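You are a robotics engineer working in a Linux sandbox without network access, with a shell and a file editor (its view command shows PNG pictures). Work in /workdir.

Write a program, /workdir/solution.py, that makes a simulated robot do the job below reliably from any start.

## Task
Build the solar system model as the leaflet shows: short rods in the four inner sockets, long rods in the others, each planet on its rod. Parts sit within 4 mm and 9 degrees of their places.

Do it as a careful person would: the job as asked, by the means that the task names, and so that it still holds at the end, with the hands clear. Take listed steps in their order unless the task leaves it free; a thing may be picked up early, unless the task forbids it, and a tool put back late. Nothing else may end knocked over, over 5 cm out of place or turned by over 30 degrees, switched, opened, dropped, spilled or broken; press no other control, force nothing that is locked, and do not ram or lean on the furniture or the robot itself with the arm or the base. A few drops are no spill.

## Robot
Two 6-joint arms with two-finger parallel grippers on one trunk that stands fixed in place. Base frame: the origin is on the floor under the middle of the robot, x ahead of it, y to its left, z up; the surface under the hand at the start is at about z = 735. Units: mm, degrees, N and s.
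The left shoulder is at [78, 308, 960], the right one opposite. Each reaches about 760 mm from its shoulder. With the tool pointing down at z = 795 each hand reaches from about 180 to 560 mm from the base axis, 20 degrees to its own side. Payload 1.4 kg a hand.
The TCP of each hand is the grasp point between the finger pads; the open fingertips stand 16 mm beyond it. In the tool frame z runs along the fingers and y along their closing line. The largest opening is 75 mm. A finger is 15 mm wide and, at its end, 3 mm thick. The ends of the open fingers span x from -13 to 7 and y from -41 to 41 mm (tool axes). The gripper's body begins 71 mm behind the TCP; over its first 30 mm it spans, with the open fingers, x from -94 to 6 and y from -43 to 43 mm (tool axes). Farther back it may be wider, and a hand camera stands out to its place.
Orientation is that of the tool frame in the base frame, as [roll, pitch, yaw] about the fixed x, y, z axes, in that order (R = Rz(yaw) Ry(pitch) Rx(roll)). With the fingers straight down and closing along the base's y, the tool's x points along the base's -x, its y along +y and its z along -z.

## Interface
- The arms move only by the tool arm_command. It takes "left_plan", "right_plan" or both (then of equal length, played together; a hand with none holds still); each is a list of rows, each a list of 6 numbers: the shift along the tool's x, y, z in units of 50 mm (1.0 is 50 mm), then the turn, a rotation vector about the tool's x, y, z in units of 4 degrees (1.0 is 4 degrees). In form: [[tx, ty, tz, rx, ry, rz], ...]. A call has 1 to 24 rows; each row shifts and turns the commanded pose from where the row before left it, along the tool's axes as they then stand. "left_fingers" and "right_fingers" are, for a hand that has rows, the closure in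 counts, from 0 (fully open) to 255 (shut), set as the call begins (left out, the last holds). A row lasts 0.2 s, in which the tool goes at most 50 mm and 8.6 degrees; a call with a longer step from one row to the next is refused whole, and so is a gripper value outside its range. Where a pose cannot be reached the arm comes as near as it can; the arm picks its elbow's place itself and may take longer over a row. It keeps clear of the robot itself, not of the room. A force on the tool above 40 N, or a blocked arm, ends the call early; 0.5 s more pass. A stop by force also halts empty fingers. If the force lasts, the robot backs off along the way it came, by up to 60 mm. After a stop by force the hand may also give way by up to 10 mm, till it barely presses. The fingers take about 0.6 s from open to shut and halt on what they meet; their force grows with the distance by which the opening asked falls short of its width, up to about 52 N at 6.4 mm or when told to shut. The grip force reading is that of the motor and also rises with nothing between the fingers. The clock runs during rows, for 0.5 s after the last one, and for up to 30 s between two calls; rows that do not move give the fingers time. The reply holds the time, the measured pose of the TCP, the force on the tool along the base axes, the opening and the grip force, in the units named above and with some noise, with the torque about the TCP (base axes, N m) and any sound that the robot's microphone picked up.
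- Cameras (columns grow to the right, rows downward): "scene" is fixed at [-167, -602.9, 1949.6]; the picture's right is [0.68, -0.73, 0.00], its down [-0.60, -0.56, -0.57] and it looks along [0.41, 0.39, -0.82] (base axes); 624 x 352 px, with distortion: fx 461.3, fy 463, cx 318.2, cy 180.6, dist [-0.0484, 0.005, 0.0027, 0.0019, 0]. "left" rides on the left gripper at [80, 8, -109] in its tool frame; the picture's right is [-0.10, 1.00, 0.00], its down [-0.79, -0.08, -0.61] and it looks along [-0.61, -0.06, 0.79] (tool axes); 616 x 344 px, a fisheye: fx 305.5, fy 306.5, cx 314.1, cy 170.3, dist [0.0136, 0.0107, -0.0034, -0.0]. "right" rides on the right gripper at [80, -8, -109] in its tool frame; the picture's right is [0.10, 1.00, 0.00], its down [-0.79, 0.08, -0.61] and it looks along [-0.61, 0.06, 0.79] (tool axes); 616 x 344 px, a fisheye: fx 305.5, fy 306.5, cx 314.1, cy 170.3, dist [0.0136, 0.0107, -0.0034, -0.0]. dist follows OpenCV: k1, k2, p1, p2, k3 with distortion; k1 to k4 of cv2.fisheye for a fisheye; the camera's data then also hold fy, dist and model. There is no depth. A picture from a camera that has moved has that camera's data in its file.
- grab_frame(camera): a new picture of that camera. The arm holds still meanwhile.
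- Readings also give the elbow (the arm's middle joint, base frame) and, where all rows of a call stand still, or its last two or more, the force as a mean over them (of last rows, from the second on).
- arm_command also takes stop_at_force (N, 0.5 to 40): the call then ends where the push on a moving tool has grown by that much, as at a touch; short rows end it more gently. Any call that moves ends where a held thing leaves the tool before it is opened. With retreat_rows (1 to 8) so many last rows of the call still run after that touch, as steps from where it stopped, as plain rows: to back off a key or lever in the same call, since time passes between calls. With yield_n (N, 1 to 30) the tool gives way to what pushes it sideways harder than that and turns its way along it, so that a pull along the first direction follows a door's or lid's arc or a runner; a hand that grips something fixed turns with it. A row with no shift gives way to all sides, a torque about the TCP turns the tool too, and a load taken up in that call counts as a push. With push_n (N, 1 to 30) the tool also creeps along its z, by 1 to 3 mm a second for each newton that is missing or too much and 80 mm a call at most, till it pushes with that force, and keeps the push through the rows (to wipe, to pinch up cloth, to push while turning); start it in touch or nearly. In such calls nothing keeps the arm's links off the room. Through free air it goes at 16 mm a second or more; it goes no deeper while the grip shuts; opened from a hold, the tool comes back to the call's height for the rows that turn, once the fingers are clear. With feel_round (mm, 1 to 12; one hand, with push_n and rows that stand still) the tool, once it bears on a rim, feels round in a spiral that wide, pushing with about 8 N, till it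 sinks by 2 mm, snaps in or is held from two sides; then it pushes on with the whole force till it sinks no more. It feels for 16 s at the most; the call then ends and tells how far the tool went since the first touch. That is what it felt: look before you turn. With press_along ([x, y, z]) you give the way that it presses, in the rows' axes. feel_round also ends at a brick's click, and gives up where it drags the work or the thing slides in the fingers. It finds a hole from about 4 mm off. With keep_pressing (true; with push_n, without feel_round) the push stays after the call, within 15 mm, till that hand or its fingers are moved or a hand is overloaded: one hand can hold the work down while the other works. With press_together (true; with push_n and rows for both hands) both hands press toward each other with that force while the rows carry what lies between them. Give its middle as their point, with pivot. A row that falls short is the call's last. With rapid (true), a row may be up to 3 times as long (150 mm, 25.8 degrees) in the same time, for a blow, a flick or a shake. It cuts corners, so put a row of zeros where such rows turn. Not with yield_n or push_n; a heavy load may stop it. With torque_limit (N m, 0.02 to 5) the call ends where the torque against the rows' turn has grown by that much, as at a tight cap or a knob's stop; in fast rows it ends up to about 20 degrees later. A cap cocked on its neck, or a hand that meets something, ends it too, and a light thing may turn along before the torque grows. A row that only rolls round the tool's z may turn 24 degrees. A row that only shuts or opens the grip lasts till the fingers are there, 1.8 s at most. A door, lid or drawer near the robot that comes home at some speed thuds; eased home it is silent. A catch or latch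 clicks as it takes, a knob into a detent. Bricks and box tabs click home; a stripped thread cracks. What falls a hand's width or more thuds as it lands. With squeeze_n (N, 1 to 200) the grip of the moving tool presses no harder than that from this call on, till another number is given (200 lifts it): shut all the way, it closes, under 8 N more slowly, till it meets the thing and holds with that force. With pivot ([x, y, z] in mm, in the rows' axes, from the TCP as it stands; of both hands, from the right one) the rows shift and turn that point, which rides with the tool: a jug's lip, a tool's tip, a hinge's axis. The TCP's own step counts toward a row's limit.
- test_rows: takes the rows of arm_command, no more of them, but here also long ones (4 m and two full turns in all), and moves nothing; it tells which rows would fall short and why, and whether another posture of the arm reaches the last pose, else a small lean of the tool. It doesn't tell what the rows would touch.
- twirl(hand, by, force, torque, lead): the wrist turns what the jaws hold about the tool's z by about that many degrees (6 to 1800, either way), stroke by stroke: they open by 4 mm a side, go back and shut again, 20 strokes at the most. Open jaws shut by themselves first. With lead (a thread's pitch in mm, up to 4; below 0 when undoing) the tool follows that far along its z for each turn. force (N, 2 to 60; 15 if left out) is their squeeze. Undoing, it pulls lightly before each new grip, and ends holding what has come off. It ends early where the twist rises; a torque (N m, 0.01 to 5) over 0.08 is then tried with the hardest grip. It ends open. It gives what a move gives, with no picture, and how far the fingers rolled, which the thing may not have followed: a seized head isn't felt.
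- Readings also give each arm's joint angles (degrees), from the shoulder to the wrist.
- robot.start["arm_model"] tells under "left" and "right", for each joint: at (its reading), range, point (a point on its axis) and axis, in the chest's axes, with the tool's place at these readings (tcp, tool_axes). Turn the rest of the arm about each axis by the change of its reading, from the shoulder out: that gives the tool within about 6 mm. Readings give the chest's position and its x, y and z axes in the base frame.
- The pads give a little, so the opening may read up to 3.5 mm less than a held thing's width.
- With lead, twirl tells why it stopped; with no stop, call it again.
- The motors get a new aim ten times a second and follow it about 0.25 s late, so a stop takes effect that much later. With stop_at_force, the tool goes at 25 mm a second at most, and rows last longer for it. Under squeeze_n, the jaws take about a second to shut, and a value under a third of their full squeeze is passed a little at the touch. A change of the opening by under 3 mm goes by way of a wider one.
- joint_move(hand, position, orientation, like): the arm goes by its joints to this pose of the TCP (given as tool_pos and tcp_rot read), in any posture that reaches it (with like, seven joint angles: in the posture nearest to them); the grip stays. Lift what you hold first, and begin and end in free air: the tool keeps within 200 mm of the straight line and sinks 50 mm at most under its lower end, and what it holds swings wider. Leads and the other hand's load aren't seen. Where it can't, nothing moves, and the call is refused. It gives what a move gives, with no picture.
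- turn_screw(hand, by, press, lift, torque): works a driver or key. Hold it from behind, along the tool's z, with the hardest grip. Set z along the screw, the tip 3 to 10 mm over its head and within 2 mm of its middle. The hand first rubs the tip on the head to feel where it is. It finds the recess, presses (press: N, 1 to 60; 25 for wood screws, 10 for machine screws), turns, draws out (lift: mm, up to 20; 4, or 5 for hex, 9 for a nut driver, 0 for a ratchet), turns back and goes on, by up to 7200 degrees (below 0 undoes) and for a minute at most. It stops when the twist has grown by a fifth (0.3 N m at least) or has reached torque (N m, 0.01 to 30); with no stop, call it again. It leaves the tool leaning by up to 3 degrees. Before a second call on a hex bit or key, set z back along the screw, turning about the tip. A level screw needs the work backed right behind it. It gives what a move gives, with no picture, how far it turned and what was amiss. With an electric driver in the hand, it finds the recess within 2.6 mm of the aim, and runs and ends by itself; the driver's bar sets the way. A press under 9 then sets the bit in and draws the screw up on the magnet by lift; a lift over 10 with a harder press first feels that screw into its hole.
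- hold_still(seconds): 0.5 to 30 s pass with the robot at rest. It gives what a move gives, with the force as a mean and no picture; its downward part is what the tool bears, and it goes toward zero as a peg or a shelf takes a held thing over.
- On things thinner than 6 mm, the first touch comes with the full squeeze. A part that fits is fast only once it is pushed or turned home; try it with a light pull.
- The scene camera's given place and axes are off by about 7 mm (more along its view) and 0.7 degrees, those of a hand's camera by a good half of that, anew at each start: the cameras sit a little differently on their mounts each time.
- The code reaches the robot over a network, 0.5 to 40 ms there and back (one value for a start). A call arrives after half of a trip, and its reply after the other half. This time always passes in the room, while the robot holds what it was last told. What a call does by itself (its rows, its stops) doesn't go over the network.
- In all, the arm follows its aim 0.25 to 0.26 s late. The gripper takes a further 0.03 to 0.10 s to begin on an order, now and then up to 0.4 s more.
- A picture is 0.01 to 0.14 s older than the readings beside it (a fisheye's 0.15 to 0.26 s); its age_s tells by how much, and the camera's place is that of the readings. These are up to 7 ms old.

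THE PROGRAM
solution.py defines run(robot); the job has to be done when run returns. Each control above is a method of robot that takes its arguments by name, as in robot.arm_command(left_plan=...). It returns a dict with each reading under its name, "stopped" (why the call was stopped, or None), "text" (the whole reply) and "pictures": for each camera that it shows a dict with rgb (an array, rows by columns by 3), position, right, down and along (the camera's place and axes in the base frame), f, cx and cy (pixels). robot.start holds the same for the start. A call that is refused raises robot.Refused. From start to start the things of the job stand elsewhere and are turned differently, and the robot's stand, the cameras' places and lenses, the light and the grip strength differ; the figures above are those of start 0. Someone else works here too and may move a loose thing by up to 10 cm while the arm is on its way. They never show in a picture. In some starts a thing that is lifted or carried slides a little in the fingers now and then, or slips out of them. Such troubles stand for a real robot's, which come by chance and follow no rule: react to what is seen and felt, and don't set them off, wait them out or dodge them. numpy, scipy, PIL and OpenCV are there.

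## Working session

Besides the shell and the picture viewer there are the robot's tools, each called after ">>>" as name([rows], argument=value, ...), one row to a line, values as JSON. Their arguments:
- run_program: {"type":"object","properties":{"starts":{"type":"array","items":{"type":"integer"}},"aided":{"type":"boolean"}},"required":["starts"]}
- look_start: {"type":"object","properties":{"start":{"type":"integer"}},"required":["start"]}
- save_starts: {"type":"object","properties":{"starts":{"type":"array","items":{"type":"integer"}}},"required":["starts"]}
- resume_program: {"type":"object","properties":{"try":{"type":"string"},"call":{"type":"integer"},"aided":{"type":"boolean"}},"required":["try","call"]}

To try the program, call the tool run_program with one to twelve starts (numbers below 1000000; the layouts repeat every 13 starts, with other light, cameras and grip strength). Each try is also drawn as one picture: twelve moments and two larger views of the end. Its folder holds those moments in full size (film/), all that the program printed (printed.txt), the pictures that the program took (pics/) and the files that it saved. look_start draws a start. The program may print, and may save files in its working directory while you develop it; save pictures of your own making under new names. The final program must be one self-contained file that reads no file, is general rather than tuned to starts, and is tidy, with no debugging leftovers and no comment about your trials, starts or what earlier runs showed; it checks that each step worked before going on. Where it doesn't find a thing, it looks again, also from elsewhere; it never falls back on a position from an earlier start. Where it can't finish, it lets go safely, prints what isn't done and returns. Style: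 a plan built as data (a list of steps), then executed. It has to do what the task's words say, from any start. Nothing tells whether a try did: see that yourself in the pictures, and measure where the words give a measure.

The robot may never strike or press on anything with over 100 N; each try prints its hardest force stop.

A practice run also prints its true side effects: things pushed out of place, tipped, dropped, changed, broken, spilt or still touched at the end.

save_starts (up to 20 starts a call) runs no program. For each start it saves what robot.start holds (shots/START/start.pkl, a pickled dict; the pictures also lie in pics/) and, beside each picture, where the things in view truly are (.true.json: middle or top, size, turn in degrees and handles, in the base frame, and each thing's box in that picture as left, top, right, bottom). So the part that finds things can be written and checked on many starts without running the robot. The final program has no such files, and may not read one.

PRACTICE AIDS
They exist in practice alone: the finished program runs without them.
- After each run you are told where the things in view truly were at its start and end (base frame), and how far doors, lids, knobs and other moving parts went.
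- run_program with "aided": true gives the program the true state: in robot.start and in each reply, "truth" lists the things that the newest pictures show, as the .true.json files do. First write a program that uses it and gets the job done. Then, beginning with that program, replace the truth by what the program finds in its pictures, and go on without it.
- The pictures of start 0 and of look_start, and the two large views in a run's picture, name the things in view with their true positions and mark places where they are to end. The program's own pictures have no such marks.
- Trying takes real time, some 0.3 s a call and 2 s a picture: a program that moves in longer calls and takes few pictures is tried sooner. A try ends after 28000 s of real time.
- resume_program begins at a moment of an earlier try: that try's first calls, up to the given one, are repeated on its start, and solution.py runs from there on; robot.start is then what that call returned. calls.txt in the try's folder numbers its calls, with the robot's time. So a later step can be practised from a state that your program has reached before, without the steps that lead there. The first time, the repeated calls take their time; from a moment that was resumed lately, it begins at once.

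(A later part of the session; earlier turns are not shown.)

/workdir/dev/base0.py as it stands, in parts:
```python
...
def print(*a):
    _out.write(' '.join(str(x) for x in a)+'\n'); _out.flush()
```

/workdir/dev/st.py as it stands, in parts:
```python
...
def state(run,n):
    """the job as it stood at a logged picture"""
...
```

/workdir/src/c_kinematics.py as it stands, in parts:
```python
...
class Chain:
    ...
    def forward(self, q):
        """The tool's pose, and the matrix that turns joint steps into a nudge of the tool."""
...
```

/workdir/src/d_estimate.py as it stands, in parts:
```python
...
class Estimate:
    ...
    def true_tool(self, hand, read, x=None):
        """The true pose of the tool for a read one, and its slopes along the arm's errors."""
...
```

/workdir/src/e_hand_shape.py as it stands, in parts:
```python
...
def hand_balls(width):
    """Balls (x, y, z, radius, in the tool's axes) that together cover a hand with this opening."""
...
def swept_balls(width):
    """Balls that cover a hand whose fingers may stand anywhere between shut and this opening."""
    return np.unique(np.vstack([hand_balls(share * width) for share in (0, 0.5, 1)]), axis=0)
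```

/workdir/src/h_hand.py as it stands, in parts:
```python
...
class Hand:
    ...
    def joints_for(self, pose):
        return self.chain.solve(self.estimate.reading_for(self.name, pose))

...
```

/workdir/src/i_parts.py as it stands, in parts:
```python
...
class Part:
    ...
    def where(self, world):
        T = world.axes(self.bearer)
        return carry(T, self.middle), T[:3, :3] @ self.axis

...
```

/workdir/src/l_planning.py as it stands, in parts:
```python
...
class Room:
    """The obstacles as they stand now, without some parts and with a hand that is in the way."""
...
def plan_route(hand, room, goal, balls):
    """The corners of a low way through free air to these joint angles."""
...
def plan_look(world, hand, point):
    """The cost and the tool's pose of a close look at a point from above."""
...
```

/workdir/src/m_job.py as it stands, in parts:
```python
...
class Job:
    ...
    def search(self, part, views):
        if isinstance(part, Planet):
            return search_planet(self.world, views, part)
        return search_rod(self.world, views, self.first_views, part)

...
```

```bash
cd /workdir; cat src/j_finding.py
```

```text
# ---------------------------------------------------------------- finding the loose parts in pictures

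def floor_under(world, points, fixtures=FIXTURES):
    """The height of what a part would lie on at these places; not a number where none can lie."""
    points = points * [1, 1, 0] + UP * TABLE
    floor = np.full(len(points), TABLE)
    for fixture in fixtures:
        own = carry(inv(world.axes(fixture.name)), points)
        floor[fixture.gaps(own)[0] < 6] += fixture.TOP
        for xy in TRAY.places if fixture is TRAY else ():
            floor[np.linalg.norm(own - at(xy, 0), axis=1) < 12] = TABLE + TRAY.posts[0][1]
    return floor


def behind_shelf(eyes, points):
    """Whether the robot's own shelf lies between these eyes and points."""
    x, _, z = np.array([eyes + share * (points - eyes) for share in np.linspace(0.2, 0.8, 7)]).T
    return np.any((x < SHELF_FRONT + 3) & (z < SHELF_TOP) & (z > SHELF_LOW), -1)


def in_sight(view, points, solids, margin=8):
    pixels, eye = view.project(points), view.pose[:3, 3]
    seen = view.inside(pixels, margin) & (view.sample(pixels, view.blocked) < 0.5)
    seen[seen] = ~hidden(eye, points[seen], solids) & ~behind_shelf(eye, points[seen])
    return seen


def doubled(directions):
    x, y = np.moveaxis(unit(directions), -1, 0)
    return np.stack([x * x - y * y, 2 * x * y], -1)


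def spokes_of(view, planet, middles):
    """For balls at these places: their pixels, the pixel steps to their limbs, and those steps' ways in the room."""
    sight = unit(middles - view.pose[:3, 3])
    u = unit(np.cross(sight, view.pose[:3, 1]))
    ways = np.stack([u, np.cross(sight, u)], 1)
    pixels, round_trip = view.project(middles)[:, None], circle(np.zeros(3), UP, 1, 20).points[:, :2]
    return pixels, round_trip @ (view.project(middles[:, None] + planet.radius * ways) - pixels), round_trip @ ways


def shading(view, planet, middles):
    """How much these places darken downward, as a ball does that is lit from above (0 to 1)."""
    if planet.ring:
        return np.ones(len(middles))
    pixels, spokes, ways = spokes_of(view, planet, middles)
    rise = -unit(middles - view.pose[:3, 3])[:, 2:]
    shares = (0.4, 0.75, 0.88)
    upward = np.hstack([k * ways[..., 2] + math.sqrt(1 - k * k) * rise for k in shares])
    upward -= upward.mean(1, keepdims=True)
    light = np.hstack([view.sample(pixels + k * spokes, view.light) for k in shares])
    return ramp(np.sum(upward * light, 1) / np.sum(upward * upward, 1), 0.05, 0.3)


def ball_scores(view, planet, middles):
    """How much each of these places looks like the planet: its colours within a round edge (1 at best)."""
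    like, scores = planet.likeness(view), np.zeros(len(middles))
    i = np.flatnonzero(view.sample(view.project(middles), cv2.blur(like, (13, 13))) > 0.1)
    pixels, spokes, _ = spokes_of(view, planet, middles[i])
    core, limb, around = (view.sample(pixels + k * spokes, like).mean(1) for k in (0.4, 0.75, 1.3))
    edge = np.mean([np.sum(view.sample(pixels + k * spokes, view.grain()) * doubled(spokes), -1).mean(1)
                    for k in (0.88, 1.05)], 0)
    scores[i] = (core + limb) / 2 * np.maximum(edge, 0) * (1 + 0.5 * (limb - around))
    i = np.flatnonzero(scores > 0.03)
    scores[i] *= 0.3 + 0.7 * shading(view, planet, middles[i])
    return scores


def patchy(view, part, middle):
    """Whether a planet's face would be both uneven and off its colours here, as where only a bare peg stands."""
    if isinstance(part, Rod):
        return False
    face = view.project(np.vstack([ball_outline(view.pose[:3, 3], middle, share * part.radius, count).points
                                   for share, count in ((0.15, 4), (0.35, 10), (0.55, 16), (0.75, 22))]))
    cool, warm = np.percentile(view.sample(face, view.warmth), [15, 85])
    return warm - cool > 0.3 and view.sample(face, part.likeness(view)).mean() < 0.52


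def edge_match(view, pose, outline, shifts=np.zeros((1, 3)), masked=True):
    """How well an outline lies along the picture's edges (1 at best), for each of these small shifts of it."""
    points = carry(pose, outline.points)
    pixels = view.project(points)
    normals = -doubled(view.project(points + outline.tangents @ pose[:3, :3].T) - pixels)
    slopes = np.array([view.project(points + way) - pixels for way in np.eye(3)])
    moved = pixels + np.einsum("si,ink->snk", shifts, slopes)
    seen = view.inside(moved, 2) & (masked * view.sample(moved, view.blocked) < 0.5)
    return np.sum(np.sum(view.sample(moved, view.grain()) * normals, -1) * seen, 1) / (seen.sum(1) + 5)


def fit_part(world, view, part, pose, spread):
    """Fits a part's outline to a picture. The poses, the fit's too, and the spread are in the room's axes.

    The outline is first slid across the line of sight, as far as its spread allows, on to the best edges.
    """
    solids = [(carry(inv(pose), a), carry(inv(pose), b), radius) for a, b, radius in world.solids([part])]

    def outline_of(eye):
        edges = part.outline(eye)
        return edges[~hidden(eye, edges.points, solids)]

    ways = np.array(across(pose[:3, 3] - view.pose[:3, 3]))
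    variances, directions = np.linalg.eigh(ways @ spread[:3, :3] @ ways.T)
    steps = np.mgrid[-2:2:23j, -2:2:23j].reshape(2, -1).T
    shifts = steps @ (directions * np.sqrt(variances)).T @ ways
    match = edge_match(view, pose, outline_of(carry(inv(pose), view.pose[:3, 3])), shifts)
    guess = shifted(pose, shifts[np.argmax(match - 0.01 * np.sum(steps ** 2, 1))])
    R = np.kron(np.eye(2), view.pose[:3, :3])
    reaches = (5, 3, 2, 2) if np.trace(spread[3:, 3:]) > 0.002 else (3, 2, 2)
    fit = fit_pose(view, inv(view.pose) @ guess, R.T @ spread @ R, outline_of, reaches, None, view.blocked)
    found = Fit(view.pose @ fit.pose, fit.seen, fit.parts, R @ fit.information @ R.T, R @ fit.pull)
    found.match = edge_match(view, found.pose, outline_of(inv(fit.pose)[:3, 3]))[0]
    return found


def agreed(fits, pose, spread, slack, sight=np.zeros(3)):
    """The pose on which a guess and fits agree.

    slack is how far the fits may be off as a whole, in mm; along the line of sight, if given, it is 2 mm more.
    """
    information, pull = np.linalg.inv(spread), np.zeros(6)
    off = spread_of(slack, 0.3 * slack)
    off[:3, :3] += np.outer(2 * unit(sight), 2 * unit(sight))
    for fit in fits:
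        soften = np.linalg.inv(np.eye(6) + fit.information @ off)
        information = information + soften @ fit.information
        pull += soften @ (fit.pull + fit.information @ gap(fit.pose, pose))
    return nudged(pose, np.linalg.solve(information, pull))


def measure_part(world, views, part, middle, axis):
    """A part's pose near this place by its edges, and how sure it is that the part is there (1 at best)."""
    solids = world.solids([part])
    views = [view for view in views if in_sight(view, middle[None], solids, 3)[0]]
    pose, fits, scores = frame(basis(axis), middle), [], []
    for view in views:
        fit = fit_part(world, view, part, pose, spread_of((4, 4, 3), part.sway))
        score = ball_scores(view, part, fit.pose[None, :3, 3])[0] if isinstance(part, Planet) else fit.match
        scores.append(score * min(fit.share / 0.7, 1) * (not patchy(view, part, fit.pose[:3, 3])))
        if scores[-1] > 0.15:
            fits.append(fit)
    return agreed(fits, pose, spread_of((6, 6, 1.5), part.sway), 1.0), sum(scores) / (len(scores) + 0.3)


def check_part(world, view, part, mm):
    """A part's pose in a close picture, and how well its outline matches there; None if it is out of sight."""
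    pose, spread = part.pose(world), spread_of((mm, mm, 1.2), part.sway)
    if not in_sight(view, pose[None, :3, 3], world.solids([part]))[0]:
        return pose, None
    fit = fit_part(world, view, part, pose, spread)
    if isinstance(part, Planet):
        middle = fit.pose[:3, 3]
        face = view.project(ball_outline(view.pose[:3, 3], middle, 0.6 * part.radius, 24).points)
        likes = {other: view.sample(face, other.likeness(view)).mean() for other in world.parts
                 if isinstance(other, Planet) and abs(other.radius - part.radius) < 2.5}
        fit.match += 0.3 * shading(view, part, middle[None])[0] - 0.15
        fit.match *= max(likes.values()) < likes[part] + 0.3
    return agreed([fit], pose, spread, 0.5, pose[:3, 3] - view.pose[:3, 3]), fit.match


def ring_axis(world, views, planet, middle):
    """The axis of a ringed planet that lies here, pointing upward."""
    solids = world.solids([planet])
    views = sorted((view for view in views if in_sight(view, middle[None], solids)[0]),
                   key=lambda view: norm(view.pose[:3, 3] - middle))[:4]

    def tried(axis):
        pose = frame(basis(axis), middle)
        for mm, degrees in ((4, 8.0), (2, 1.0)):
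            fits = [fit_part(world, view, planet, pose, spread_of(mm, degrees)) for view in views]
            pose = agreed(fits, pose, spread_of(4, 2 * degrees), 1.0)
        return sum(fit.share for fit in fits) * (1 - angle(pose[:3, 2], UP) / 800), pose[:3, 2]

    leaning = [turn(way, tilt) @ UP for tilt, count in ((20, 6), (38, 12))
               for way in circle(np.zeros(3), UP, 1, count).points]
    return max(map(tried, [UP] + leaning), key=lambda option: option[0])[1]


def search_planet(world, views, planet, cell=4.0):
    """The likeliest poses of a loose planet in these views, the best first."""
    grid = np.mgrid[160:860:cell, -720:620:cell, 0:1].transpose(1, 2, 3, 0)[:, :, 0]
    middles = grid.reshape(-1, 3) + UP * (floor_under(world, grid.reshape(-1, 3)) + planet.drop)[:, None]
    solids = world.solids([planet])
    free = np.isfinite(middles[:, 2])
    for a, b, radius in solids:
        free &= (radius < 10) | (np.linalg.norm(middles - a, axis=1) > 0.8 * (radius + planet.radius))
    total, count = np.zeros((2, *grid.shape[:2]))
    for view in views:
        seen, scores = free.copy(), np.zeros(len(middles))
        seen[free] = in_sight(view, middles[free], [solid for solid in solids if solid[2] > 10])
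        scores[seen] = ball_scores(view, planet, middles[seen])
        scores = scores.reshape(total.shape)
        total += ndimage.maximum_filter(scores, 3) + 0.3 * scores
        count += seen.reshape(total.shape)
    scores, found = total.ravel() / (count.ravel() + 0.5) * free, []
    while len(found) < 5 and scores.max() > 0.6 * max([0.2] + [sure for _, sure in found]):
        middle = middles[np.argmax(scores)]
        axis = ring_axis(world, views, planet, middle) if planet.ring else UP
        found.append(measure_part(world, views, planet, middle, axis))
        scores[~(np.linalg.norm(middles - middle, axis=1) > 20)] = 0
    return [pose for pose, sure in sorted(found, key=lambda option: -option[1]) if sure > 0.08]


def streak_scores(views, solids, rod, middles, axes):
    """How well thin strips in the pictures run along a rod at these places, and end with it (1 at best)."""
    along = np.append(np.linspace(4 - rod.drop, rod.drop - 4, 8), [-rod.drop - 9, rod.drop + 9])
    total, count = np.zeros((2, len(middles)))
    for view in views:
        pixels = view.project(middles[:, None] + along[:, None] * axes[:, None])
        seen = view.inside(pixels, 3) & (view.sample(pixels, view.covered(solids)) < 0.5)
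        match = -np.sum(view.sample(pixels, view.streaks()) * doubled(pixels[:, -1:] - pixels[:, :1]), -1)
        total += (np.maximum(match, -0.2) * seen) @ ([1] * 8 + [-1.5] * 2)
        count += seen[:, :8].sum(1)
    return total / (count + 8)


def search_rod(world, views, earlier, rod):
    """The likeliest poses of a lost rod, standing or lying, the best first. Strips in the earlier views don't count."""
    grid = np.mgrid[170:760:3.0, -520:560:3.0, 0:1].reshape(3, -1).T
    grid[:, 2] = floor_under(world, grid)
    grid, solids, options = grid[np.isfinite(grid[:, 2])], world.solids([rod]), []
    for height, axes in ((rod.drop, UP[None]), (rod.radius, circle(np.zeros(3), UP, 1, 48).points[:24])):
        strength = sum(np.linalg.norm(view.sample(pixels, view.streaks()), axis=1) * view.inside(pixels)
                       for view in views for pixels in [view.project(grid + UP * height)])
        middles = grid[np.argsort(-strength)[:min(30000, 200000 // len(axes))]] + UP * height
        for axis in axes:
            ways = np.tile(axis, (len(middles), 1))
            options.append(np.column_stack([streak_scores(views, solids, rod, middles, ways), middles, ways]))
    options = np.vstack(options)
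    scores, middles, axes = np.split(options[np.argsort(-options[:, 0])[:15000]], [1, 4], axis=1)
    before = np.max([streak_scores(earlier, [], rod, middles + shift, axes)
                     for shift in [np.zeros(3), *circle(np.zeros(3), UP, 2, 4).points]], 0)
    for holder in HOLDERS:
        before[np.linalg.norm(middles - holder.middle(world, rod), axis=1) < 5] = 0
    scores, found = scores[:, 0] - np.maximum(before, 0), []
    while len(found) < 5 and scores.max() > 0.6 * max([0.25] + [score for score, _ in found]):
        best = np.argmax(scores)
        pose, sure = measure_part(world, views, rod, middles[best], axes[best])
        found.append((scores[best], (scores[best] + sure, pose)))
        scores[np.linalg.norm(middles - middles[best], axis=1) < 20] = 0
    return [pose for _, (_, pose) in sorted(found, key=lambda option: -option[1][0])]


def tallness(world, views, seat):
    """How much it looks as if the rod in this seat reached higher than a short one."""
    rod = Rod("upper end", 30.0)
    pose = frame(np.eye(3), seat.middle(world, rod) + UP * 63)
    shifts = np.mgrid[-2:2:5j, -2:2:5j, 0:1].reshape(3, -1).T
    matches = [edge_match(view, pose, rod.outline(view.pose[:3, 3] - pose[:3, 3]), shifts).max()
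               for view in views if in_sight(view, pose[None, :3, 3], [])[0]]
    return sum(matches) / (len(matches) + 0.1)


def follow_planet(world, view, planet, doubt, upright):
    """The pose of a held planet, if it shows well. doubt is that of its place, level and along the upright."""
    tool, pose = world.axes(planet.bearer), planet.pose(world)
    upright = unit(upright * [1, 0, 1])
    axes = tool[:3, :3] @ np.column_stack([np.cross([0, 1, 0], upright), [0, 1, 0], upright])
    spread = spread_of((doubt[0], 0.15, doubt[1]), (0.1, planet.sway, 0.1), axes)
    fit = fit_part(world, view, planet, pose, 3 * spread)
    if fit.share > 0.6 and fit.match > 0.4:
        return agreed([fit], pose, spread, 0.2, pose[:3, 3] - view.pose[:3, 3])
    return pose


def follow_rod(world, view, rod):
    """The pose of a held rod that may have slid down, by its top, which shows in the gap between the fingers."""
    pose, closing = rod.pose(world), world.axes(rod.bearer)[:3, 1]
    outline = rod.outline(carry(inv(pose), view.pose[:3, 3]))
    top = outline[(outline.part == 2) & (np.abs(outline.points @ pose[:3, :3].T @ closing) < 3)]
    slides = np.arange(-1, 22, 0.5)
    match = [edge_match(view, shifted(pose, -slide * pose[:3, 2]), top, masked=False)[0] for slide in slides]
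    slide = slides[np.argmax(match - 0.004 * slides)] - 1
    return shifted(pose, -slide * pose[:3, 2]) if slide > 3 and max(match) > max(match[:7]) + 0.15 else pose


def sight_of(world, view, planet, mm):
    """A picture of a held planet, and the holding tool's axes, set at the planet's middle as it shows there."""
    pose = planet.pose(world)
    fit = fit_part(world, view, planet, pose, spread_of(mm, planet.sway))
    return view, frame(world.axes(planet.bearer)[:3, :3], fit.pose[:3, 3])


def hole_scores(planet, sight, axes, hand_width):
    """How much a picture of a held planet speaks for (over 0) or against each of these axes in the tool.

    The hole shows as a spot that is darker than the flat all round it.
    """
    view, T = sight
    eye = carry(inv(T), view.pose[:3, 3])
    facing = -axes @ unit(eye) - planet.drop / norm(eye)
    some, scores = np.flatnonzero(facing > 0.2), np.zeros(len(axes))
    u = unit(np.cross(axes[some], unit(eye) + [0.01, 0.02, 0.03]))
    spokes = circle(np.zeros(3), UP, 1, 12).points[:, :2] @ np.stack([u, np.cross(axes[some], u)], 1)
    flat = -planet.drop * axes[some, None]
    hand = [(ball[:3], ball[:3], ball[3]) for ball in hand_balls(hand_width) - [*planet.middle, 0]
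            if norm(ball[:3] - eye) > 50]
    light, seen = [], []
    for radius in (0.5 * planet.HOLE, (planet.HOLE + planet.FLAT) / 2):
        points = flat + radius * spokes
        pixels = view.project(carry(T, points))
        light.append(view.sample(pixels, np.log(view.rgb.mean(2) + 6)))
        covered = hidden(eye, points.reshape(-1, 3), hand).reshape(points.shape[:2])
        seen.append(~covered & (view.sample(pixels, view.blocked) < 0.5))
    darker = np.tanh((light[1] - light[0].mean(1, keepdims=True)) / 0.6)
    darker = np.where(darker > 0, darker, 3 * darker)
    scores[some] = np.mean((darker - 0.4) * seen[1], 1) * seen[0].mean(1) ** 2 * ramp(facing[some], 0.2, 0.6)
    return scores


def find_hole(planet, sights, hand_width):
    """The axis of a held planet in the tool's axes; where no hole shows, it is put on the side least seen."""
    if planet.ring:
        axes = np.array([planet.axis, -planet.axis])
        return axes[np.argmax(sum(hole_scores(planet, sight, axes, hand_width) for sight in sights))]
    z, around = np.linspace(-1, 1, 5000), np.arange(5000) * math.pi * (3 - math.sqrt(5))
    axes = np.column_stack([np.sqrt(1 - z * z) * np.cos(around), np.sqrt(1 - z * z) * np.sin(around), z])
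    scores = sum(hole_scores(planet, sight, axes, hand_width) for sight in sights)
    near = axes @ axes[np.argmax(scores)] > math.cos(20 * DEGREE)
    return unit(np.exp((scores[near] - scores.max()) / 0.1) @ axes[near])
```

```bash
cd /workdir/dev; for f in hook.py spy.py u9.py lay.py q4.py st.py ex.sh t7.py; do echo "#### $f"; cat $f; done
```

```text
#### hook.py

import pickle, time, traceback, sys
np.set_printoptions(precision=2,suppress=True,linewidth=200)
_out=open('out.txt','w')
def log(*a):
    _out.write(' '.join(str(x) for x in a)+'\n'); _out.flush()
#### spy.py

TN={'small grey':'Mercury','cream':'Venus','blue and green':'Earth','red':'Mars','striped orange':'Jupiter','ringed yellow':'Saturn','teal':'Uranus','dark blue':'Neptune'}
class Spy:
    """dev: counts calls, logs pictures' meta data"""
    def __init__(s,robot):
        s.robot=robot; s.start=robot.start; s.Refused=robot.Refused; s.n=0; s.t=0; s.truth=[]; s.pics=[]; s.job=None; s.depth=0; s.cpu=time.process_time(); s.moves=[]; s.tracks=[]; s.sights=[]
        s.cmd={h:frame(from_euler(s.start[h+'_tcp_rot']),s.start[h+'_tool_pos']) for h in HANDS}
    def __getattr__(s,name):
        def call(**k):
            r=getattr(s.robot,name)(**k); s.n+=1; s.t=r.get('time',s.t)
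            if name=='grab_frame': s.truth=r.get('truth') or []; s.data={a:b for a,b in r['pictures'][k['camera']].items() if a!='rgb'}
            if r.get('stopped'): log('   !!',s.n,r['stopped'][:130])
            for l in r.get('text','').splitlines():
                if not l.startswith(('left','right','chest','time','stopped','truth','stops so')) and name=='arm_command' and l.strip(): log('   ..',s.n,l[:200])
            for h in HANDS:
                if h+'_plan' in k:
                    path=[]
                    for row in k[h+'_plan']: s.cmd[h]=s.cmd[h]@frame(rot(np.array(row[3:])*4*DEGREE),np.array(row[:3])*50); path.append(s.cmd[h])
                    read=frame(from_euler(r[h+'_tcp_rot']),r[h+'_tool_pos']); c=s.job.hands[h].chain
                    s.moves.append((s.n,h,np.float32([c.solve(T) for T in path]),c.solve(read),sys._getframe(2).f_code.co_name,bool(r.get('stopped'))))
                    if r.get('stopped'): s.cmd[h]=read
            return r
        return call
SPY=None
def say(*a): log(f'{SPY.n:4d} {SPY.t:6.0f}'+' '*SPY.depth,*a)
def after(cls,name,post=None,pre=None):
    f=getattr(cls,name) if not isinstance(cls,dict) else cls[name]
    def g(*a,**k):
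        if pre: pre(*a,**k)
        SPY.depth+=1
        try: r=f(*a,**k)
        except Trouble as e:
            if not hasattr(e,'said'): e.said=1; say('TROUBLE in',name,str(e)[:100])
            raise
        finally: SPY.depth-=1
        if post: post(r,*a,**k)
        return r
    if isinstance(cls,dict): cls[name]=g
    else: setattr(cls,name,g)
def true_of(part,W):
    n=[t for t in SPY.truth if TN.get(t['name'].replace(' planet',''),t['name'])==part.name]
    if not n or not part.bearer: return ''
    t=min(n,key=lambda t:norm(t['centre']-part.where(W)[0])); return f"true {t['centre']} tilt {t['tilt']}"
def note_view(v,tag):
    W=SPY.job.world; h=W.hands[v.hand]; v.n=SPY.n
    SPY.pics.append(dict(n=SPY.n,tag=tag,hand=v.hand,data=SPY.data,width=v.width,pose=v.pose,mount=W.estimate.mount[v.hand],balance=h.balance,truth=SPY.truth,x=W.estimate.x.copy(),index=dict(W.estimate.index),mounts=dict(W.estimate.mount),reads={k:x.read for k,x in W.hands.items()},tools={k:x.pose for k,x in W.hands.items()},widths={k:x.width for k,x in W.hands.items()},
        fixtures={f.name:T for f,T in W.fixtures()},parts=[(p.name,p.bearer,*p.where(W),bool(p.seat)) for p in W.parts if p.bearer]))
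def tip_miss(job,h):
    p=h.load
    if not p: return ''
    m,a=p.where(job.world); t=m-a*p.drop; B=job.world.axes('base')
    P=[carry(B,at(SOCKETS[n],18+(0 if isinstance(p,Rod) else (60 if n in('Mercury','Venus','Earth','Mars') else 95)-p.depth))) for n in SOCKETS]+[carry(job.world.axes('rack'),s.point) for s in HOLDERS]
    d=min((t-x for x in P),key=lambda d:norm(d[:2]))
    side=unit(h.pose[:3,1]*[1,1,0]); return np.array([d@np.cross(side,UP),d@side,d[2]]).round(1) if norm(d[:2])<12 else ''
def spy_on(robot):
    global SPY
    SPY=Spy(robot); G=globals()
    def pressed(r,h,*a): say(f'press ended {r:.1f} miss',tip_miss(SPY.job,h),'steps',np.round(SPY.low,1).tolist(),'F',h.force)
    def start_press(h,*a): SPY.low=[]; say('press from',tip_miss(SPY.job,h),f'strokes {SPY.strokes} pitch {angle(h.pose[:3,2],-UP):.0f}'); SPY.strokes=0
    SPY.strokes=0
    after(Job,'__init__',lambda r,j,*a:setattr(SPY,'job',j))
    after(Job,'look',lambda v,j,h,*a,**k:note_view(v,sys._getframe(2).f_code.co_name))
    after(Job,'travel',lambda r,j,h,p,*a,**k:norm(gap(h.pose,p)[:3])>5 and say('travel',h.name,p[:3,3].round(0),'err',gap(h.pose,p)[:3]))
    after(Job,'watch',lambda r,j,h,*a,**k:say('watch',h.load.middle.round(1),h.load.axis,'w',h.width,SPY.fitted if isinstance(h.load,Planet) else '',true_of(h.load,j.world)))
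    after(Hand,'lower',lambda r,h,mm:SPY.low.append((mm,r)))
    after(Hand,'stroke',lambda r,*a:setattr(SPY,'strokes',SPY.strokes+1))
    after(Hand,'press',pressed,start_press)
    after(Hand,'line',lambda r,h,p,*a,**k:norm(gap(h.pose,p)[:3])>3 and say('line err',gap(h.pose,p)[:3],'F',h.force))
    after(Hand,'close_in',lambda r,h,p:say('closed in',gap(h.pose,p)[:3].round(1)))
    after(Hand,'settle',lambda r,h:say('SECOND LOOK'))
    after(Job,'pick',None,lambda j,g:g.hand and say('PICK',g.part.name,g.hand.name,f'cost {g.cost:.1f} open {g.opening} pitch {angle(g.R[:,2],-UP):.0f}',g.part.where(j.world)[0].round(0),g.part.bearer))
    after(Job,'attempt',None,lambda j,s:j.holds(s) or say('=====',s))
    after(Job,'seat',lambda r,*a:say('SEAT',r))
    after(Job,'inspect',lambda r,j,h:say(f'INSPECT {r:.0f}',h.load.axis,f'tilt {angle(h.load.where(j.world)[1],UP):.0f}',true_of(h.load,j.world)))
    after(Job,'set_down',None,lambda j,h,t:say('SETDOWN',h.load.name))
    after(Job,'release',None,lambda j,h:SPY.depth and h.load.name in j.planets and say('release at',h.load.where(j.world)[0].round(0),f'tilt {angle(h.load.where(j.world)[1],UP):.0f}'))
    for n in ('find','locate','recover','review','let_go','sweep','find_rod'):
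        if hasattr(Job,n): after(Job,n,None,lambda j,*a,n=n:say(n.upper(),getattr(a[0],'name','') if a else ''))
    after(Job,'survey',lambda r,j:say('SURVEYED',{n:p.where(j.world)[0].round(0).tolist() if p.bearer else None for n,p in j.planets.items()}))
    after(G,'fit_part',lambda f,W,v,p,T,*a,**k:setattr(SPY,'fitted',f'fit {f.hits}/{f.seen} m{f.match:.2f} '+str((W.axes(p.bearer)[:3,:3].T@(carry(f.pose,-UP*p.drop)-carry(T,-UP*p.drop))).round(1)) if p.bearer else ''))
    after(G,'check_part',lambda r,W,v,p,mm:(mm!=4 or (r[1] or 1)<.5) and say('check',p.name,mm,r[1] and round(r[1],2),'moved',(r[0][:3,3]-p.where(W)[0]).round(1),f'tilt {angle(r[0][:3,2],UP):.0f}',true_of(p,W) if mm!=1.5 else ''))
    after(G,'search_rod',lambda r,*a:say('rod candidates',*[f'{T[:3,3].round(0)}{angle(T[:3,2],UP):.0f}' for T in r]))
    after(World,'track',lambda f,W,v,x,*a,**k:SPY.tracks.append((SPY.n,x.name,f.seen,f.hits)))
    after(G,'find_hole',lambda r,p,S,*a:SPY.sights.append((p.name,p.axis,[(v.n,T) for v,T in S],a,r)))
    return SPY
def spy_end():
    j=SPY.job; say('END cpu',round(time.process_time()-SPY.cpu),'undone',[str(s) for s in PLAN if not j.holds(s)]); pickle.dump(dict(pics=SPY.pics,moves=SPY.moves,tracks=SPY.tracks,sights=SPY.sights),open('log.pkl','wb'))
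_run=run
def run(robot):
    robot=spy_on(robot)
    try: (dev_run if 'dev_run' in globals() else _run)(robot)
    except Exception: log(traceback.format_exc())
    spy_end()
#### u9.py
from st import *
run='026_start86'; job,W=state(run,390); h=job.hands['right']; M=load(f'/workdir/runs/{run}/log.pkl')['moves']
room=Room(W,hand=job.hands['left']); print(h.width,h.pose[:3,3])
print([(p.name,p.where(W)[0].round(0).tolist()) for p in W.parts if p.bearer=='base'])
for n,hn,path,q,fn,st in M:
    if 389<n<395:
        print(n,hn,fn,'end read',h.chain.forward(q)[0][:3,3],np.degrees(q))
        for c in path:
            T=job.estimate.true_tool('right',h.chain.forward(c.astype(float))[0])[0]
            print('  ',T[:3,3].round(0),np.degrees(c).round(0),'clear',room.clearance(T[None,:3,:3],T[None,:3,3],hand_balls(75)).round(0),room.clearance(T[None,:3,:3],T[None,:3,3],hand_balls(0)).round(0))
print(np.degrees(h.chain.limits).T)
#### lay.py
from lib import *
class FH:
    def __init__(s,name,E): s.name=name; s.estimate=E; s.chain=E.chains[name]; s.busy=True; s.load=None; s.balked=[]; s.side=1 if name=='left' else -1; s.pose=np.eye(4)
def worlds():
    for f,E,P in load('layouts.pkl'):
        E.chains={h:Chain(load(glob.glob('/workdir/shots/*/start.pkl')[0])['arm_model'][h],np.array([0,0,960.])) for h in HANDS}
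        W=World(E); rods,planets=kit(); W.parts=rods+list(planets.values()); W.hands={h:FH(h,E) for h in HANDS}
        for rod,xy in zip(rods,RACK.places): rod.put(W,'rack',carry(W.axes('rack'),at(xy,8+rod.drop)),UP)
        for n,(m,a) in P.items():
            p=planets[n]; a=a if angle(a,UP)>12 else UP; m=m.copy(); m[2]=floor_under(W,m[None])[0]+p.height(angle(a,UP)); p.put(W,'table',m,a)
        yield int(f.split('start')[1].split('/')[0])%13,W,rods,planets
def place(W,part,n): return carry(W.axes('base'),at(SOCKETS[n],18+part.drop+(0 if isinstance(part,Rod) else (60 if n in list(SOCKETS)[:4] else 95)-11)))
def lean(g): 
    a=g.R.T@g.part.axis if g.part.bearer=='table' else g.R.T@UP
    return math.degrees(math.atan2(-a[0],-a[2]))
#### q4.py
from lay import *
import time
N=list(SOCKETS)
for k,W,rods,planets in worlds():
    s=f'{k:2d}'; t0=time.time()
    for n,kind in [(n,'short rod') for n in N[:4]]+[(n,'') for n in N[:4]]+[(n,'long rod') for n in N[4:]]+[(n,'') for n in N[4:]]:
        parts=[r for r in rods if r.name==kind and r.bearer=='rack'] if kind else [planets[n]]
        pl=place(W,parts[0],n); axes,later=seating_costs(W,parts[0],pl); g=best_grasp(W,parts,axes,later); ideal=min(c.min() for c in later.values())
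        s+=' |'+(n[:2] if not kind else 'r')+(f' {g.hand.name[0]}{lean(g):.0f} {g.cost:.1f}/{ideal:.1f}' if g.hand else f' --/{ideal:.1f}')
        (g.part or parts[0]).put(W,'base',pl,UP)
    print(s,round(time.time()-t0))
#### st.py
from rs import *
def state(run,n):
    """the job as it stood at a logged picture"""
    e=[e for e in entries(run) if e['n']<=n][-1]
    if 'x' in e:
        job=Job(FR); job.estimate.x=e['x']; job.estimate.index=e['index']; job.estimate.mount=e['mounts']; job.estimate.P=np.eye(len(e['x']))
    else:
        job=replay(run,False)[0]
        for k,T in e['fixtures'].items(): job.estimate.put(k,T)
    W=job.world
    for k,h in W.hands.items(): h.read=e['reads'][k] if 'reads' in e else job.estimate.reading_for(k,e['tools'][k]); h.q=h.chain.solve(h.read); h.width=e['widths'][k]
    for p in W.parts: p.lose()
    for name,b,m,a,f in e['parts']:
        p=next(p for p in W.parts if p.name==name and not p.bearer); p.put(W,b,m,a)
        if b in HANDS: W.hands[b].load=p
        if f:
            seats=[s for s in HOLDERS+PEGS+list(ROD_SEATS.values()) if s.fixture.name==b]
            if isinstance(p,Rod) or b=='tray': p.seat=min(seats,key=lambda s:norm(s.middle(W,p)-m))
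    return job,W
#### ex.sh
#!/bin/bash
# ex.sh run from to [grep -v pattern]
awk -v a=$2 -v b=$3 '{n=$1; if(n==".."||n=="!!") n=$2; if(n>=a&&n<=b) print}' /workdir/runs/$1/out.txt | sed 's/  */ /g;s/\[ /[/g;s/ \]/]/g' | grep -vE "${4:-zzzz}" | cut -c1-170
#### t7.py
from lib import *
import re
Z=[];H=[]
for f in sorted(glob.glob('/workdir/runs/022_start*/out.txt')):
    if 'start59' in f: continue
    for l in open(f):
        if 'PICK' in l: d=15.6 if ' rod' in l else 11
        m=re.search(r'press from \[(.*?)\] strokes (\d+)',l)
        if m: v=np.array(m[1].split(),float); Z.append((v[2]-d-3,int(m[2]),d))
        m=re.search(r'press ended (\S+) miss \[',l)
        if m: H.append((float(m[1]),d))
Z=np.array(Z);H=np.array(H)
for k in (1,2,3,4,6): print(k,(Z[:,1]==k).sum(),np.percentile(Z[Z[:,1]==k,0],[0,5,50,95,100]))
for d in (15.6,11): h=H[H[:,1]==d,0]; print(d,len(h),np.percentile(h[h<3.5],[0,5,50,95,100]),np.sort(h[h>=3.5]))
```

```bash
cd /workdir/dev; cat lib.py | head -30; time python3 q4.py 2>&1 | cut -c1-330
```

```text
import glob,pickle,sys,os
_g=globals()
for f in sorted(glob.glob('/workdir/src/[a-y]_*.py')):
    exec(compile(open(f).read(),f,'exec'),_g)
np.set_printoptions(precision=2,suppress=True,linewidth=170)
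def load(p): return pickle.load(open(p,'rb'))
def show(pic,pts,s=2,gain=1.3,cols=((0,255,0),(0,0,255),(255,0,255),(255,255,0))):
    im=cv2.resize(np.clip(pic.rgb[...,::-1]*gain,0,255).astype('uint8'),None,fx=s,fy=s,interpolation=cv2.INTER_CUBIC)
    for P,c in zip(pts,cols):
        for p in np.asarray(P).reshape(-1,2):
            if np.all(np.abs(p)<5000): cv2.circle(im,tuple(int(round(v)) for v in ((p+0.5)*s-0.5)*16),16,c,-1,cv2.LINE_AA,4)
    return im
def grid(ims,cols,out='/workdir/v/a.png'):
    ims=list(ims)
    while len(ims)%cols: ims.append(ims[0]*0)
    cv2.imwrite(out,np.vstack([np.hstack(ims[i:i+cols]) for i in range(0,len(ims),cols)]))
def plot(series,w=300,h=220,title='',lim=None):
    im=np.full((h,w,3),255,'uint8'); A=np.concatenate([np.column_stack(s[:2]) for s in series]); lo,hi=A.min(0),A.max(0)
    if lim is not None: lo,hi=np.array(lim[0],float),np.array(lim[1],float)
    f=lambda p:tuple(int(v) for v in ((p[0]-lo[0])/(hi[0]-lo[0]+1e-9)*(w-20)+10,h-10-(p[1]-lo[1])/(hi[1]-lo[1]+1e-9)*(h-30)))
    cv2.line(im,f((lo[0],0)),f((hi[0],0)),(200,200,200));cv2.line(im,f((0,lo[1])),f((0,hi[1])),(200,200,200))
    for s,c in zip(series,((0,0,255),(255,0,0),(0,160,0),(0,0,0),(255,0,255),(0,160,255))):
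        for p in zip(*s[:2]): cv2.circle(im,f(p),2,c,-1)
    cv2.putText(im,f'{title} x{lo[0]:.1f}..{hi[0]:.1f} y{lo[1]:.1f}..{hi[1]:.1f}',(4,12),0,.4,(0,0,0)); cv2.rectangle(im,(0,0),(w-1,h-1),(0,0,0)); return im
SURVEYS=sorted(glob.glob('/workdir/runs/00[78]_start*/log.pkl'),key=lambda f:int(f.split('start')[1].split('/')[0])%13)
def readpose(r,h): return frame(from_euler(r[h+'_tcp_rot']),r[h+'_tool_pos'])
TN={'small grey':'Mercury','cream':'Venus','blue and green':'Earth','red':'Mars','striped orange':'Jupiter','ringed yellow':'Saturn','teal':'Uranus','dark blue':'Neptune'}
def tname(t): return TN.get(t['name'].replace(' planet',''),t['name'])
 0 |r l15 0.3/0.2 |r r15 0.3/0.1 |r l15 0.3/0.1 |r r30 0.6/0.1 |Me r7 0.8/0.3 |Ve r7 0.2/0.1 |Ea r-0 0.5/0.1 |Ma r7 0.7/0.2 |r l30 0.3/0.3 |r r45 2.6/0.3 |r l15 0.0/0.0 |r l45 2.5/0.0 |Ju r30 0.9/0.3 |Sa r30 0.8/0.3 |Ur r7 0.6/0.0 |Ne r30 2.8/0.0 17
 1 |r l7 0.2/0.1 |r l7 0.2/0.1 |r l15 0.3/0.1 |r l23 0.4/0.2 |Me l38 3.2/0.3 |Ve r38 2.8/0.1 |Ea l30 2.1/0.1 |Ma l23 1.1/0.2 |r l23 0.1/0.1 |r l38 1.1/1.1 |r l15 0.0/0.0 |r l23 0.3/0.0 |Ju l53 4.8/0.1 |Sa r45 5.2/1.1 |Ur l38 3.1/0.0 |Ne r23 0.1/0.0 10
 2 |r l7 0.2/0.1 |r l7 0.2/0.1 |r l15 0.3/0.1 |r l23 0.4/0.2 |Me r30 1.6/0.3 |Ve r30 2.1/0.1 |Ea r15 0.9/0.1 |Ma r15 1.1/0.2 |r l15 0.0/0.0 |r l30 0.3/0.3 |r l7 0.0/0.0 |r l15 0.0/0.0 |Ju r45 3.6/0.0 |Sa r38 1.8/0.3 |Ur l23 2.0/0.0 |Ne r15 1.0/0.0 15
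 3 |r l7 0.2/0.1 |r l7 0.2/0.1 |r l7 0.3/0.1 |r l23 0.4/0.2 |Me l-0 0.6/0.3 |Ve r15 0.9/0.1 |Ea l-0 2.7/0.1 |Ma l23 1.1/0.2 |r l15 0.0/0.0 |r l30 0.3/0.3 |r l7 0.0/0.0 |r l15 0.0/0.0 |Ju r53 6.6/0.0 |Sa l30 18.1/0.3 |Ur r38 3.1/0.0 |Ne r38 3.0/0.0 17
 4 |r l15 0.3/0.1 |r l23 0.4/0.1 |r l7 0.2/0.1 |r l38 1.5/0.1 |Me r30 1.5/0.3 |Ve r45 5.1/0.1 |Ea r15 0.8/0.1 |Ma r15 0.9/0.2 |r l30 0.3/0.3 |r l45 2.6/1.0 |r l23 0.1/0.0 |r l30 0.3/0.0 |Ju r45 3.0/0.3 |Sa r38 1.7/1.1 |Ur r-30 2.2/0.0 |Ne r45 3.6/0.0 14
 5 |r l7 0.2/0.1 |r l7 0.2/0.1 |r l7 0.3/0.1 |r l23 0.4/0.1 |Me r-0 0.6/0.3 |Ve r-0 0.6/0.1 |Ea r-7 0.6/0.1 |Ma r-15 2.7/0.2 |r l15 0.0/0.0 |r l30 0.3/0.0 |r l7 0.0/0.0 |r l23 0.1/0.0 |Ju r23 0.1/0.0 |Sa r7 0.3/0.0 |Ur r-0 0.6/0.0 |Ne r-0 0.5/0.0 14
 6 |r l-0 0.2/0.1 |r l-0 0.2/0.1 |r l7 0.3/0.1 |r l15 0.5/0.1 |Me r-7 1.5/0.3 |Ve r-0 0.5/0.1 |Ea r-15 1.3/0.1 |Ma r-30 9.4/0.2 |r l7 0.0/0.0 |r l23 0.1/0.0 |r l7 0.0/0.0 |r l15 0.0/0.0 |Ju r30 0.3/0.0 |Sa r15 0.5/0.0 |Ur r-7 1.0/0.0 |Ne r-15 1.4/0.0 13
 7 |r l7 0.2/0.1 |r l7 0.2/0.1 |r l15 0.3/0.1 |r l15 0.3/0.1 |Me r23 1.3/0.3 |Ve r15 0.8/0.1 |Ea r-23 1.3/0.1 |Ma r-7 1.2/0.2 |r l7 0.0/0.0 |r l23 0.1/0.1 |r l7 0.0/0.0 |r l15 0.0/0.0 |Ju l38 1.2/0.0 |Sa r30 0.3/0.1 |Ur l15 1.0/0.0 |Ne r7 0.0/0.0 12
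 8 |r l7 0.2/0.1 |r l7 0.2/0.1 |r l7 0.3/0.1 |r l15 0.3/0.1 |Me r23 1.1/0.3 |Ve r7 0.6/0.1 |Ea r-7 0.9/0.1 |Ma r-0 1.0/0.2 |r l7 0.0/0.0 |r l23 0.1/0.1 |r l7 0.0/0.0 |r l7 0.0/0.0 |Ju r38 1.1/0.0 |Sa r30 0.8/0.1 |Ur l-0 0.4/0.0 |Ne r-15 1.4/0.0 10
 9 |r l7 0.2/0.1 |r l7 0.2/0.1 |r l15 0.3/0.1 |r l15 0.3/0.1 |Me r-15 8.9/0.3 |Ve r-0 0.6/0.1 |Ea r7 0.9/0.1 |Ma r7 0.7/0.2 |r l7 0.0/0.0 |r l23 0.2/0.2 |r l7 0.0/0.0 |r l15 0.0/0.0 |Ju r38 1.1/0.0 |Sa r30 0.8/0.3 |Ur l15 1.3/0.0 |Ne r23 1.9/0.0 13
10 |r l7 0.2/0.1 |r l7 0.2/0.1 |r l15 0.3/0.1 |r l23 0.4/0.1 |Me r7 0.7/0.3 |Ve r15 1.4/0.1 |Ea r-0 0.5/0.1 |Ma r-15 1.6/0.2 |r l15 0.0/0.0 |r l30 0.3/0.1 |r l7 0.0/0.0 |r l23 0.2/0.0 |Ju r30 0.3/0.0 |Sa r23 0.5/0.1 |Ur r7 0.7/0.0 |Ne r23 1.8/0.0 13
11 |r l7 0.2/0.1 |r l15 0.3/0.1 |r l7 0.2/0.1 |r l30 0.6/0.1 |Me r23 1.1/0.3 |Ve r15 0.8/0.1 |Ea r15 1.2/0.1 |Ma r15 0.9/0.2 |r l15 0.0/0.0 |r l30 0.9/0.9 |r l7 0.0/0.0 |r l30 0.3/0.0 |Ju r38 2.3/0.0 |Sa r38 1.7/1.1 |Ur r-23 1.5/0.0 |Ne r38 3.0/0.0 11
12 |r l7 0.2/0.1 |r l7 0.2/0.1 |r l15 0.3/0.1 |r l15 0.3/0.1 |Me l-0 0.6/0.3 |Ve r7 0.6/0.1 |Ea r7 0.7/0.1 |Ma r15 0.9/0.2 |r l7 0.0/0.0 |r l23 0.1/0.1 |r l7 0.0/0.0 |r l15 0.0/0.0 |Ju r38 2.4/0.0 |Sa r30 1.1/0.1 |Ur r-23 1.8/0.0 |Ne r15 1.6/0.0 11
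real	2m53.015s
user	2m30.084s
sys	0m3.885s
```

```bash
cd /workdir/dev; ./ex.sh 026_start86 378 400 | head -40; python3 u9.py 2>&1 | head -60 | cut -c1-200
```

```text
 379 651 watch [-1.7 0. 2.8] [-0.49 -0. -0.87] w 56.3 fit 113/120 m0.83 [-0.3 0.1 0.4] true [508.0, 37.0, 884.0] tilt 1
 383 657 press from [-0. 0. 15.] strokes 2 pitch 30
 387 663 press ended -0.5 miss [3.3 0.6 -0.5] steps [[4.5, 4.6], [4.6, 4.8], [5.0, 5.4], [5.0, 0.7]] F [1.6 1.4 3.2]
 387 663 release at [509. 44. 855.] tilt 1
 390 667 check Saturn 1.5 0.98 moved [0.4 -0.2 -0.2] tilt 0 
 390 667 SEAT True
 390 667 ===== Uranus on its rod
 .. 393 heard: thud, thud
 393 676 TROUBLE in travel the arm does not get there
 393 676 RECOVER 
 394 679 travel right [239. -121. 829.] err [-4.62 -6.72 2.68]
 396 680 SECOND LOOK
 397 680 TROUBLE in look something is not where it was
 397 680 RECOVER 
 397 680 SWEEP 
70.2 [490.3   29.18 896.34]
[('short rod', [362.0, 32.0, 783.0]), ('short rod', [395.0, 137.0, 783.0]), ('short rod', [332.0, 102.0, 783.0]), ('short rod', [434.0, -0.0, 783.0]), ('long rod', [507.0, 42.0, 800.0]), ('long rod', 
391 right follow end read [290.03 -65.4  851.34] [ 44.36  13.   120.07  29.72  88.4    2.93]
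   [479.  28. 900.] [37. 39. 72. 35. 87.  0.] clear [28.] [18.]
   [460.  19. 892.] [38. 37. 76. 35. 87.  1.] clear [29.] [26.]
   [432.   6. 882.] [39. 34. 83. 36. 87.  1.] clear [30.] [30.]
   [404.  -9. 873.] [40. 31. 89. 36. 87.  1.] clear [29.] [30.]
   [375. -25. 864.] [41. 28. 95. 37. 88.  2.] clear [26.] [10.]
   [349. -42. 856.] [ 42.  25. 101.  37.  88.   2.] clear [24.] [4.]
   [323. -59. 849.] [ 42.  23. 107.  37.  88.   2.] clear [30.] [25.]
   [297. -77. 842.] [ 43.  20. 113.  38.  88.   3.] clear [30.] [30.]
   [271. -97. 836.] [ 44.  17. 118.  38.  88.   3.] clear [30.] [30.]
   [ 253. -111.  833.] [ 44.  15. 122.  38.  88.   3.] clear [29.] [30.]
   [ 248. -115.  832.] [ 45.  15. 123.  39.  88.   3.] clear [26.] [30.]
   [ 248. -115.  832.] [ 45.  15. 123.  39.  88.   3.] clear [26.] [30.]
   [ 248. -115.  832.] [ 45.  15. 123.  39.  88.   3.] clear [26.] [30.]
392 right follow end read [ 228.74 -125.31  816.78] [ 43.73  16.99 125.32  39.56  87.41   2.73]
   [ 243. -120.  826.] [ 45.  16. 124.  39.  88.   3.] clear [24.] [30.]
   [ 237. -125.  824.] [ 44.  16. 124.  40.  88.   3.] clear [21.] [30.]
   [ 230. -133.  823.] [ 44.  17. 125.  41.  88.   3.] clear [18.] [30.]
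   [ 223. -140.  823.] [ 44.  17. 125.  43.  88.   3.] clear [15.] [29.]
   [ 215. -148.  823.] [ 44.  17. 126.  44.  87.   3.] clear [11.] [25.]
   [ 208. -155.  823.] [ 44.  18. 127.  46.  87.   3.] clear [8.] [22.]
   [ 203. -160.  823.] [ 44.  18. 127.  47.  87.   3.] clear [5.] [19.]
   [ 201. -162.  823.] [ 44.  18. 127.  47.  87.   3.] clear [4.] [18.]
   [ 201. -162.  823.] [ 44.  18. 127.  47.  87.   3.] clear [4.] [18.]
   [ 201. -162.  823.] [ 44.  18. 127.  47.  87.   3.] clear [4.] [18.]
393 right follow end read [ 230.53 -125.91  825.69] [ 44.3   16.93 123.12  42.99  88.85   2.8 ]
   [ 213. -152.  828.] [ 44.  17. 126.  46.  88.   3.] clear [10.] [24.]
   [ 217. -147.  830.] [ 45.  17. 125.  46.  88.   3.] clear [12.] [26.]
   [ 223. -140.  832.] [ 45.  16. 124.  46.  89.   3.] clear [15.] [29.]
   [ 228. -136.  834.] [ 45.  16. 123.  45.  89.   3.] clear [18.] [30.]
   [ 229. -135.  835.] [ 45.  16. 123.  45.  89.   3.] clear [18.] [30.]
   [ 229. -135.  835.] [ 45.  16. 123.  45.  89.   3.] clear [18.] [30.]
   [ 229. -135.  835.] [ 45.  16. 123.  45.  89.   3.] clear [18.] [30.]
394 right follow end read [ 231.34 -120.53  833.1 ] [ 43.75   4.2  134.93  30.59  91.82  21.99]
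   [ 225. -139.  833.] [ 45.  15. 124.  45.  89.   4.] clear [16.] [30.]
   [ 227. -138.  833.] [ 44.  13. 126.  42.  89.   7.] clear [17.] [30.]
   [ 227. -136.  832.] [ 44.  11. 129.  39.  90.  11.] clear [18.] [30.]
   [ 228. -134.  833.] [ 44.   8. 131.  37.  91.  15.] clear [19.] [30.]
   [ 229. -132.  833.] [ 44.   6. 134.  34.  91.  19.] clear [20.] [30.]
   [ 230. -130.  833.] [ 44.   4. 135.  32.  91.  22.] clear [21.] [30.]
   [ 230. -129.  833.] [ 44.   3. 136.  31.  92.  23.] clear [22.] [30.]
   [ 230. -129.  833.] [ 44.   3. 136.  31.  92.  23.] clear [22.] [30.]
   [ 230. -129.  833.] [ 44.   3. 136.  31.  92.  23.] clear [22.] [30.]
[[-148.    -88.     21.76  -88.      2.   -118.  ]
 [ 173.    118.    175.     88.    178.    118.  ]]
```

```bash
cd /workdir/dev; cat > u10.py <<'E'
from st import *
import time
run='026_start86'; job,W=state(run,390); h=job.hands['right']
room=Room(W,hand=job.hands['left'])
pt=job.planets['Uranus'].where(W)[0]; print(pt)
for hh in job.hands.values():
    t=time.time(); c,pose=plan_look(W,hh,pt); print(hh.name,c,pose[:3,3],pose[:3,2],time.time()-t)
c,pose=plan_look(W,h,pt)
for balls in (hand_balls(70),swept_balls(70)):
    t=time.time(); route=plan_route(h,room,h.joints_for(pose),balls); print(len(balls),time.time()-t)
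    for q in route: print('  ',job.estimate.true_tool('right',h.chain.forward(q)[0])[0][:3,3])
E
python3 u10.py
```

```text
[ 249.03 -117.68  752.12]
left 3.3236085093456857 [248.11 -96.32 842.33] [ 0.01 -0.17 -0.98] 0.12958073616027832
right 2.9583667032464205 [ 250.76 -114.94  830.03] [ 0.  0. -1.] 0.1507256031036377
107 0.03253769874572754
   [490.3   29.18 896.34]
   [373.34 -29.06 857.87]
   [ 250.76 -114.94  830.03]
   [ 250.76 -114.94  830.03]
275 0.09834742546081543
   [490.3   29.18 896.34]
   [370.48 -31.51 891.22]
   [ 250.42 -115.27  885.88]
   [ 250.76 -114.94  830.03]
```

```bash
cd /workdir/dev; cat > t8.py <<'E'
import glob,re,sys,numpy as np
rows=[]
for f in sorted(sum([glob.glob(f'/workdir/runs/{r}_start*/out.txt') for r in sys.argv[1:]],[])):
    k=0; frm=None
    for l in open(f):
        if 'PICK' in l: kind='short' if 'short rod' in l else 'long' if 'long rod' in l else 'planet'; hand='left' if ' left ' in l else 'right'; k=0
        m=re.search(r'press from \[(.*?)\] strokes (\d+) pitch (\d+)',l)
        if 'press from' in l: frm=(np.array(m[1].split(),float),int(m[3])) if m else None
        m=re.search(r'press ended (\S+) miss \[(.*?)\]',l)
        if m and frm: k+=1; rows.append((kind,hand,frm[1],k,*frm[0][:2],float(m[1]),*np.array(m[2].split(),float)[:2],f.split('/')[3]))
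for kind in ('short','long','planet'):
    for lo,hi in ((0,12),(12,20),(20,27),(27,34),(34,60)):
        R=[r for r in rows if r[0]==kind and lo<=r[2]<hi]
        F=[r for r in R if r[3]==1]
        if F: print(kind,lo,hi,'n',len(F),'first ok',round(np.mean([r[6]<3.5 for r in F]),2),'presses/seat',round(len(R)/len(F),2),'max',max(r[3] for r in R),'fail heights',sorted(round(r[6]) for r in R if r[6]>=3.5)[:30])
E
python3 t8.py 022 025 026
```

```text
short 0 12 n 80 first ok 0.89 presses/seat 1.11 max 2 fail heights [12, 13, 14, 14, 14, 14, 14, 14, 14]
short 12 20 n 39 first ok 0.74 presses/seat 1.44 max 5 fail heights [13, 13, 13, 13, 14, 14, 14, 14, 14, 14, 14, 15, 15, 15, 16, 17, 18]
short 20 27 n 17 first ok 0.59 presses/seat 1.76 max 5 fail heights [13, 13, 13, 13, 13, 14, 14, 14, 14, 14, 14, 15, 15]
short 27 34 n 7 first ok 0.57 presses/seat 3.14 max 8 fail heights [6, 12, 13, 14, 14, 14, 14, 14, 14, 14, 15, 15, 15, 16, 16]
short 34 60 n 2 first ok 0.5 presses/seat 7.0 max 13 fail heights [13, 13, 13, 13, 13, 13, 13, 14, 14, 14, 15, 15]
long 0 12 n 52 first ok 0.9 presses/seat 1.19 max 12 fail heights [5, 12, 13, 14, 14, 14, 14, 20, 21, 22, 24]
long 12 20 n 35 first ok 0.89 presses/seat 1.49 max 18 fail heights [6, 9, 9, 10, 13, 13, 14, 14, 15, 15, 16, 16, 17, 20, 22, 25, 28]
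long 20 27 n 23 first ok 0.57 presses/seat 1.87 max 22 fail heights [12, 13, 13, 13, 13, 13, 13, 13, 14, 14, 14, 14, 14, 14, 14, 14, 15, 18, 19, 31]
long 27 34 n 28 first ok 0.57 presses/seat 2.04 max 9 fail heights [6, 12, 12, 13, 13, 13, 13, 13, 13, 13, 13, 13, 14, 14, 14, 14, 14, 14, 14, 14, 14, 14, 15, 15, 15, 15, 16, 16, 17]
long 34 60 n 9 first ok 0.44 presses/seat 2.11 max 5 fail heights [12, 12, 12, 13, 13, 14, 14, 14, 15, 15]
planet 0 12 n 114 first ok 0.93 presses/seat 1.14 max 4 fail heights [9, 9, 10, 10, 10, 10, 10, 10, 10, 10, 10, 10, 10, 11, 11, 11, 11, 11, 11, 11, 11, 12]
planet 12 20 n 72 first ok 0.9 presses/seat 1.15 max 3 fail heights [8, 9, 9, 10, 10, 10, 10, 10, 10, 10, 10, 11, 11, 11, 11]
planet 20 27 n 52 first ok 0.83 presses/seat 1.33 max 3 fail heights [8, 9, 10, 10, 10, 10, 10, 10, 10, 10, 10, 10, 10, 11, 11, 11, 11, 11, 11, 11, 12, 12, 12]
planet 27 34 n 40 first ok 0.88 presses/seat 1.2 max 3 fail heights [10, 10, 10, 10, 10, 10, 10, 10, 10, 11, 11, 11, 24]
planet 34 60 n 34 first ok 0.74 presses/seat 1.56 max 5 fail heights [4, 4, 10, 10, 10, 10, 10, 11, 11, 11, 11, 11, 11, 11, 11, 11, 11, 12, 12, 12, 12, 12, 12, 12, 12, 12]
```

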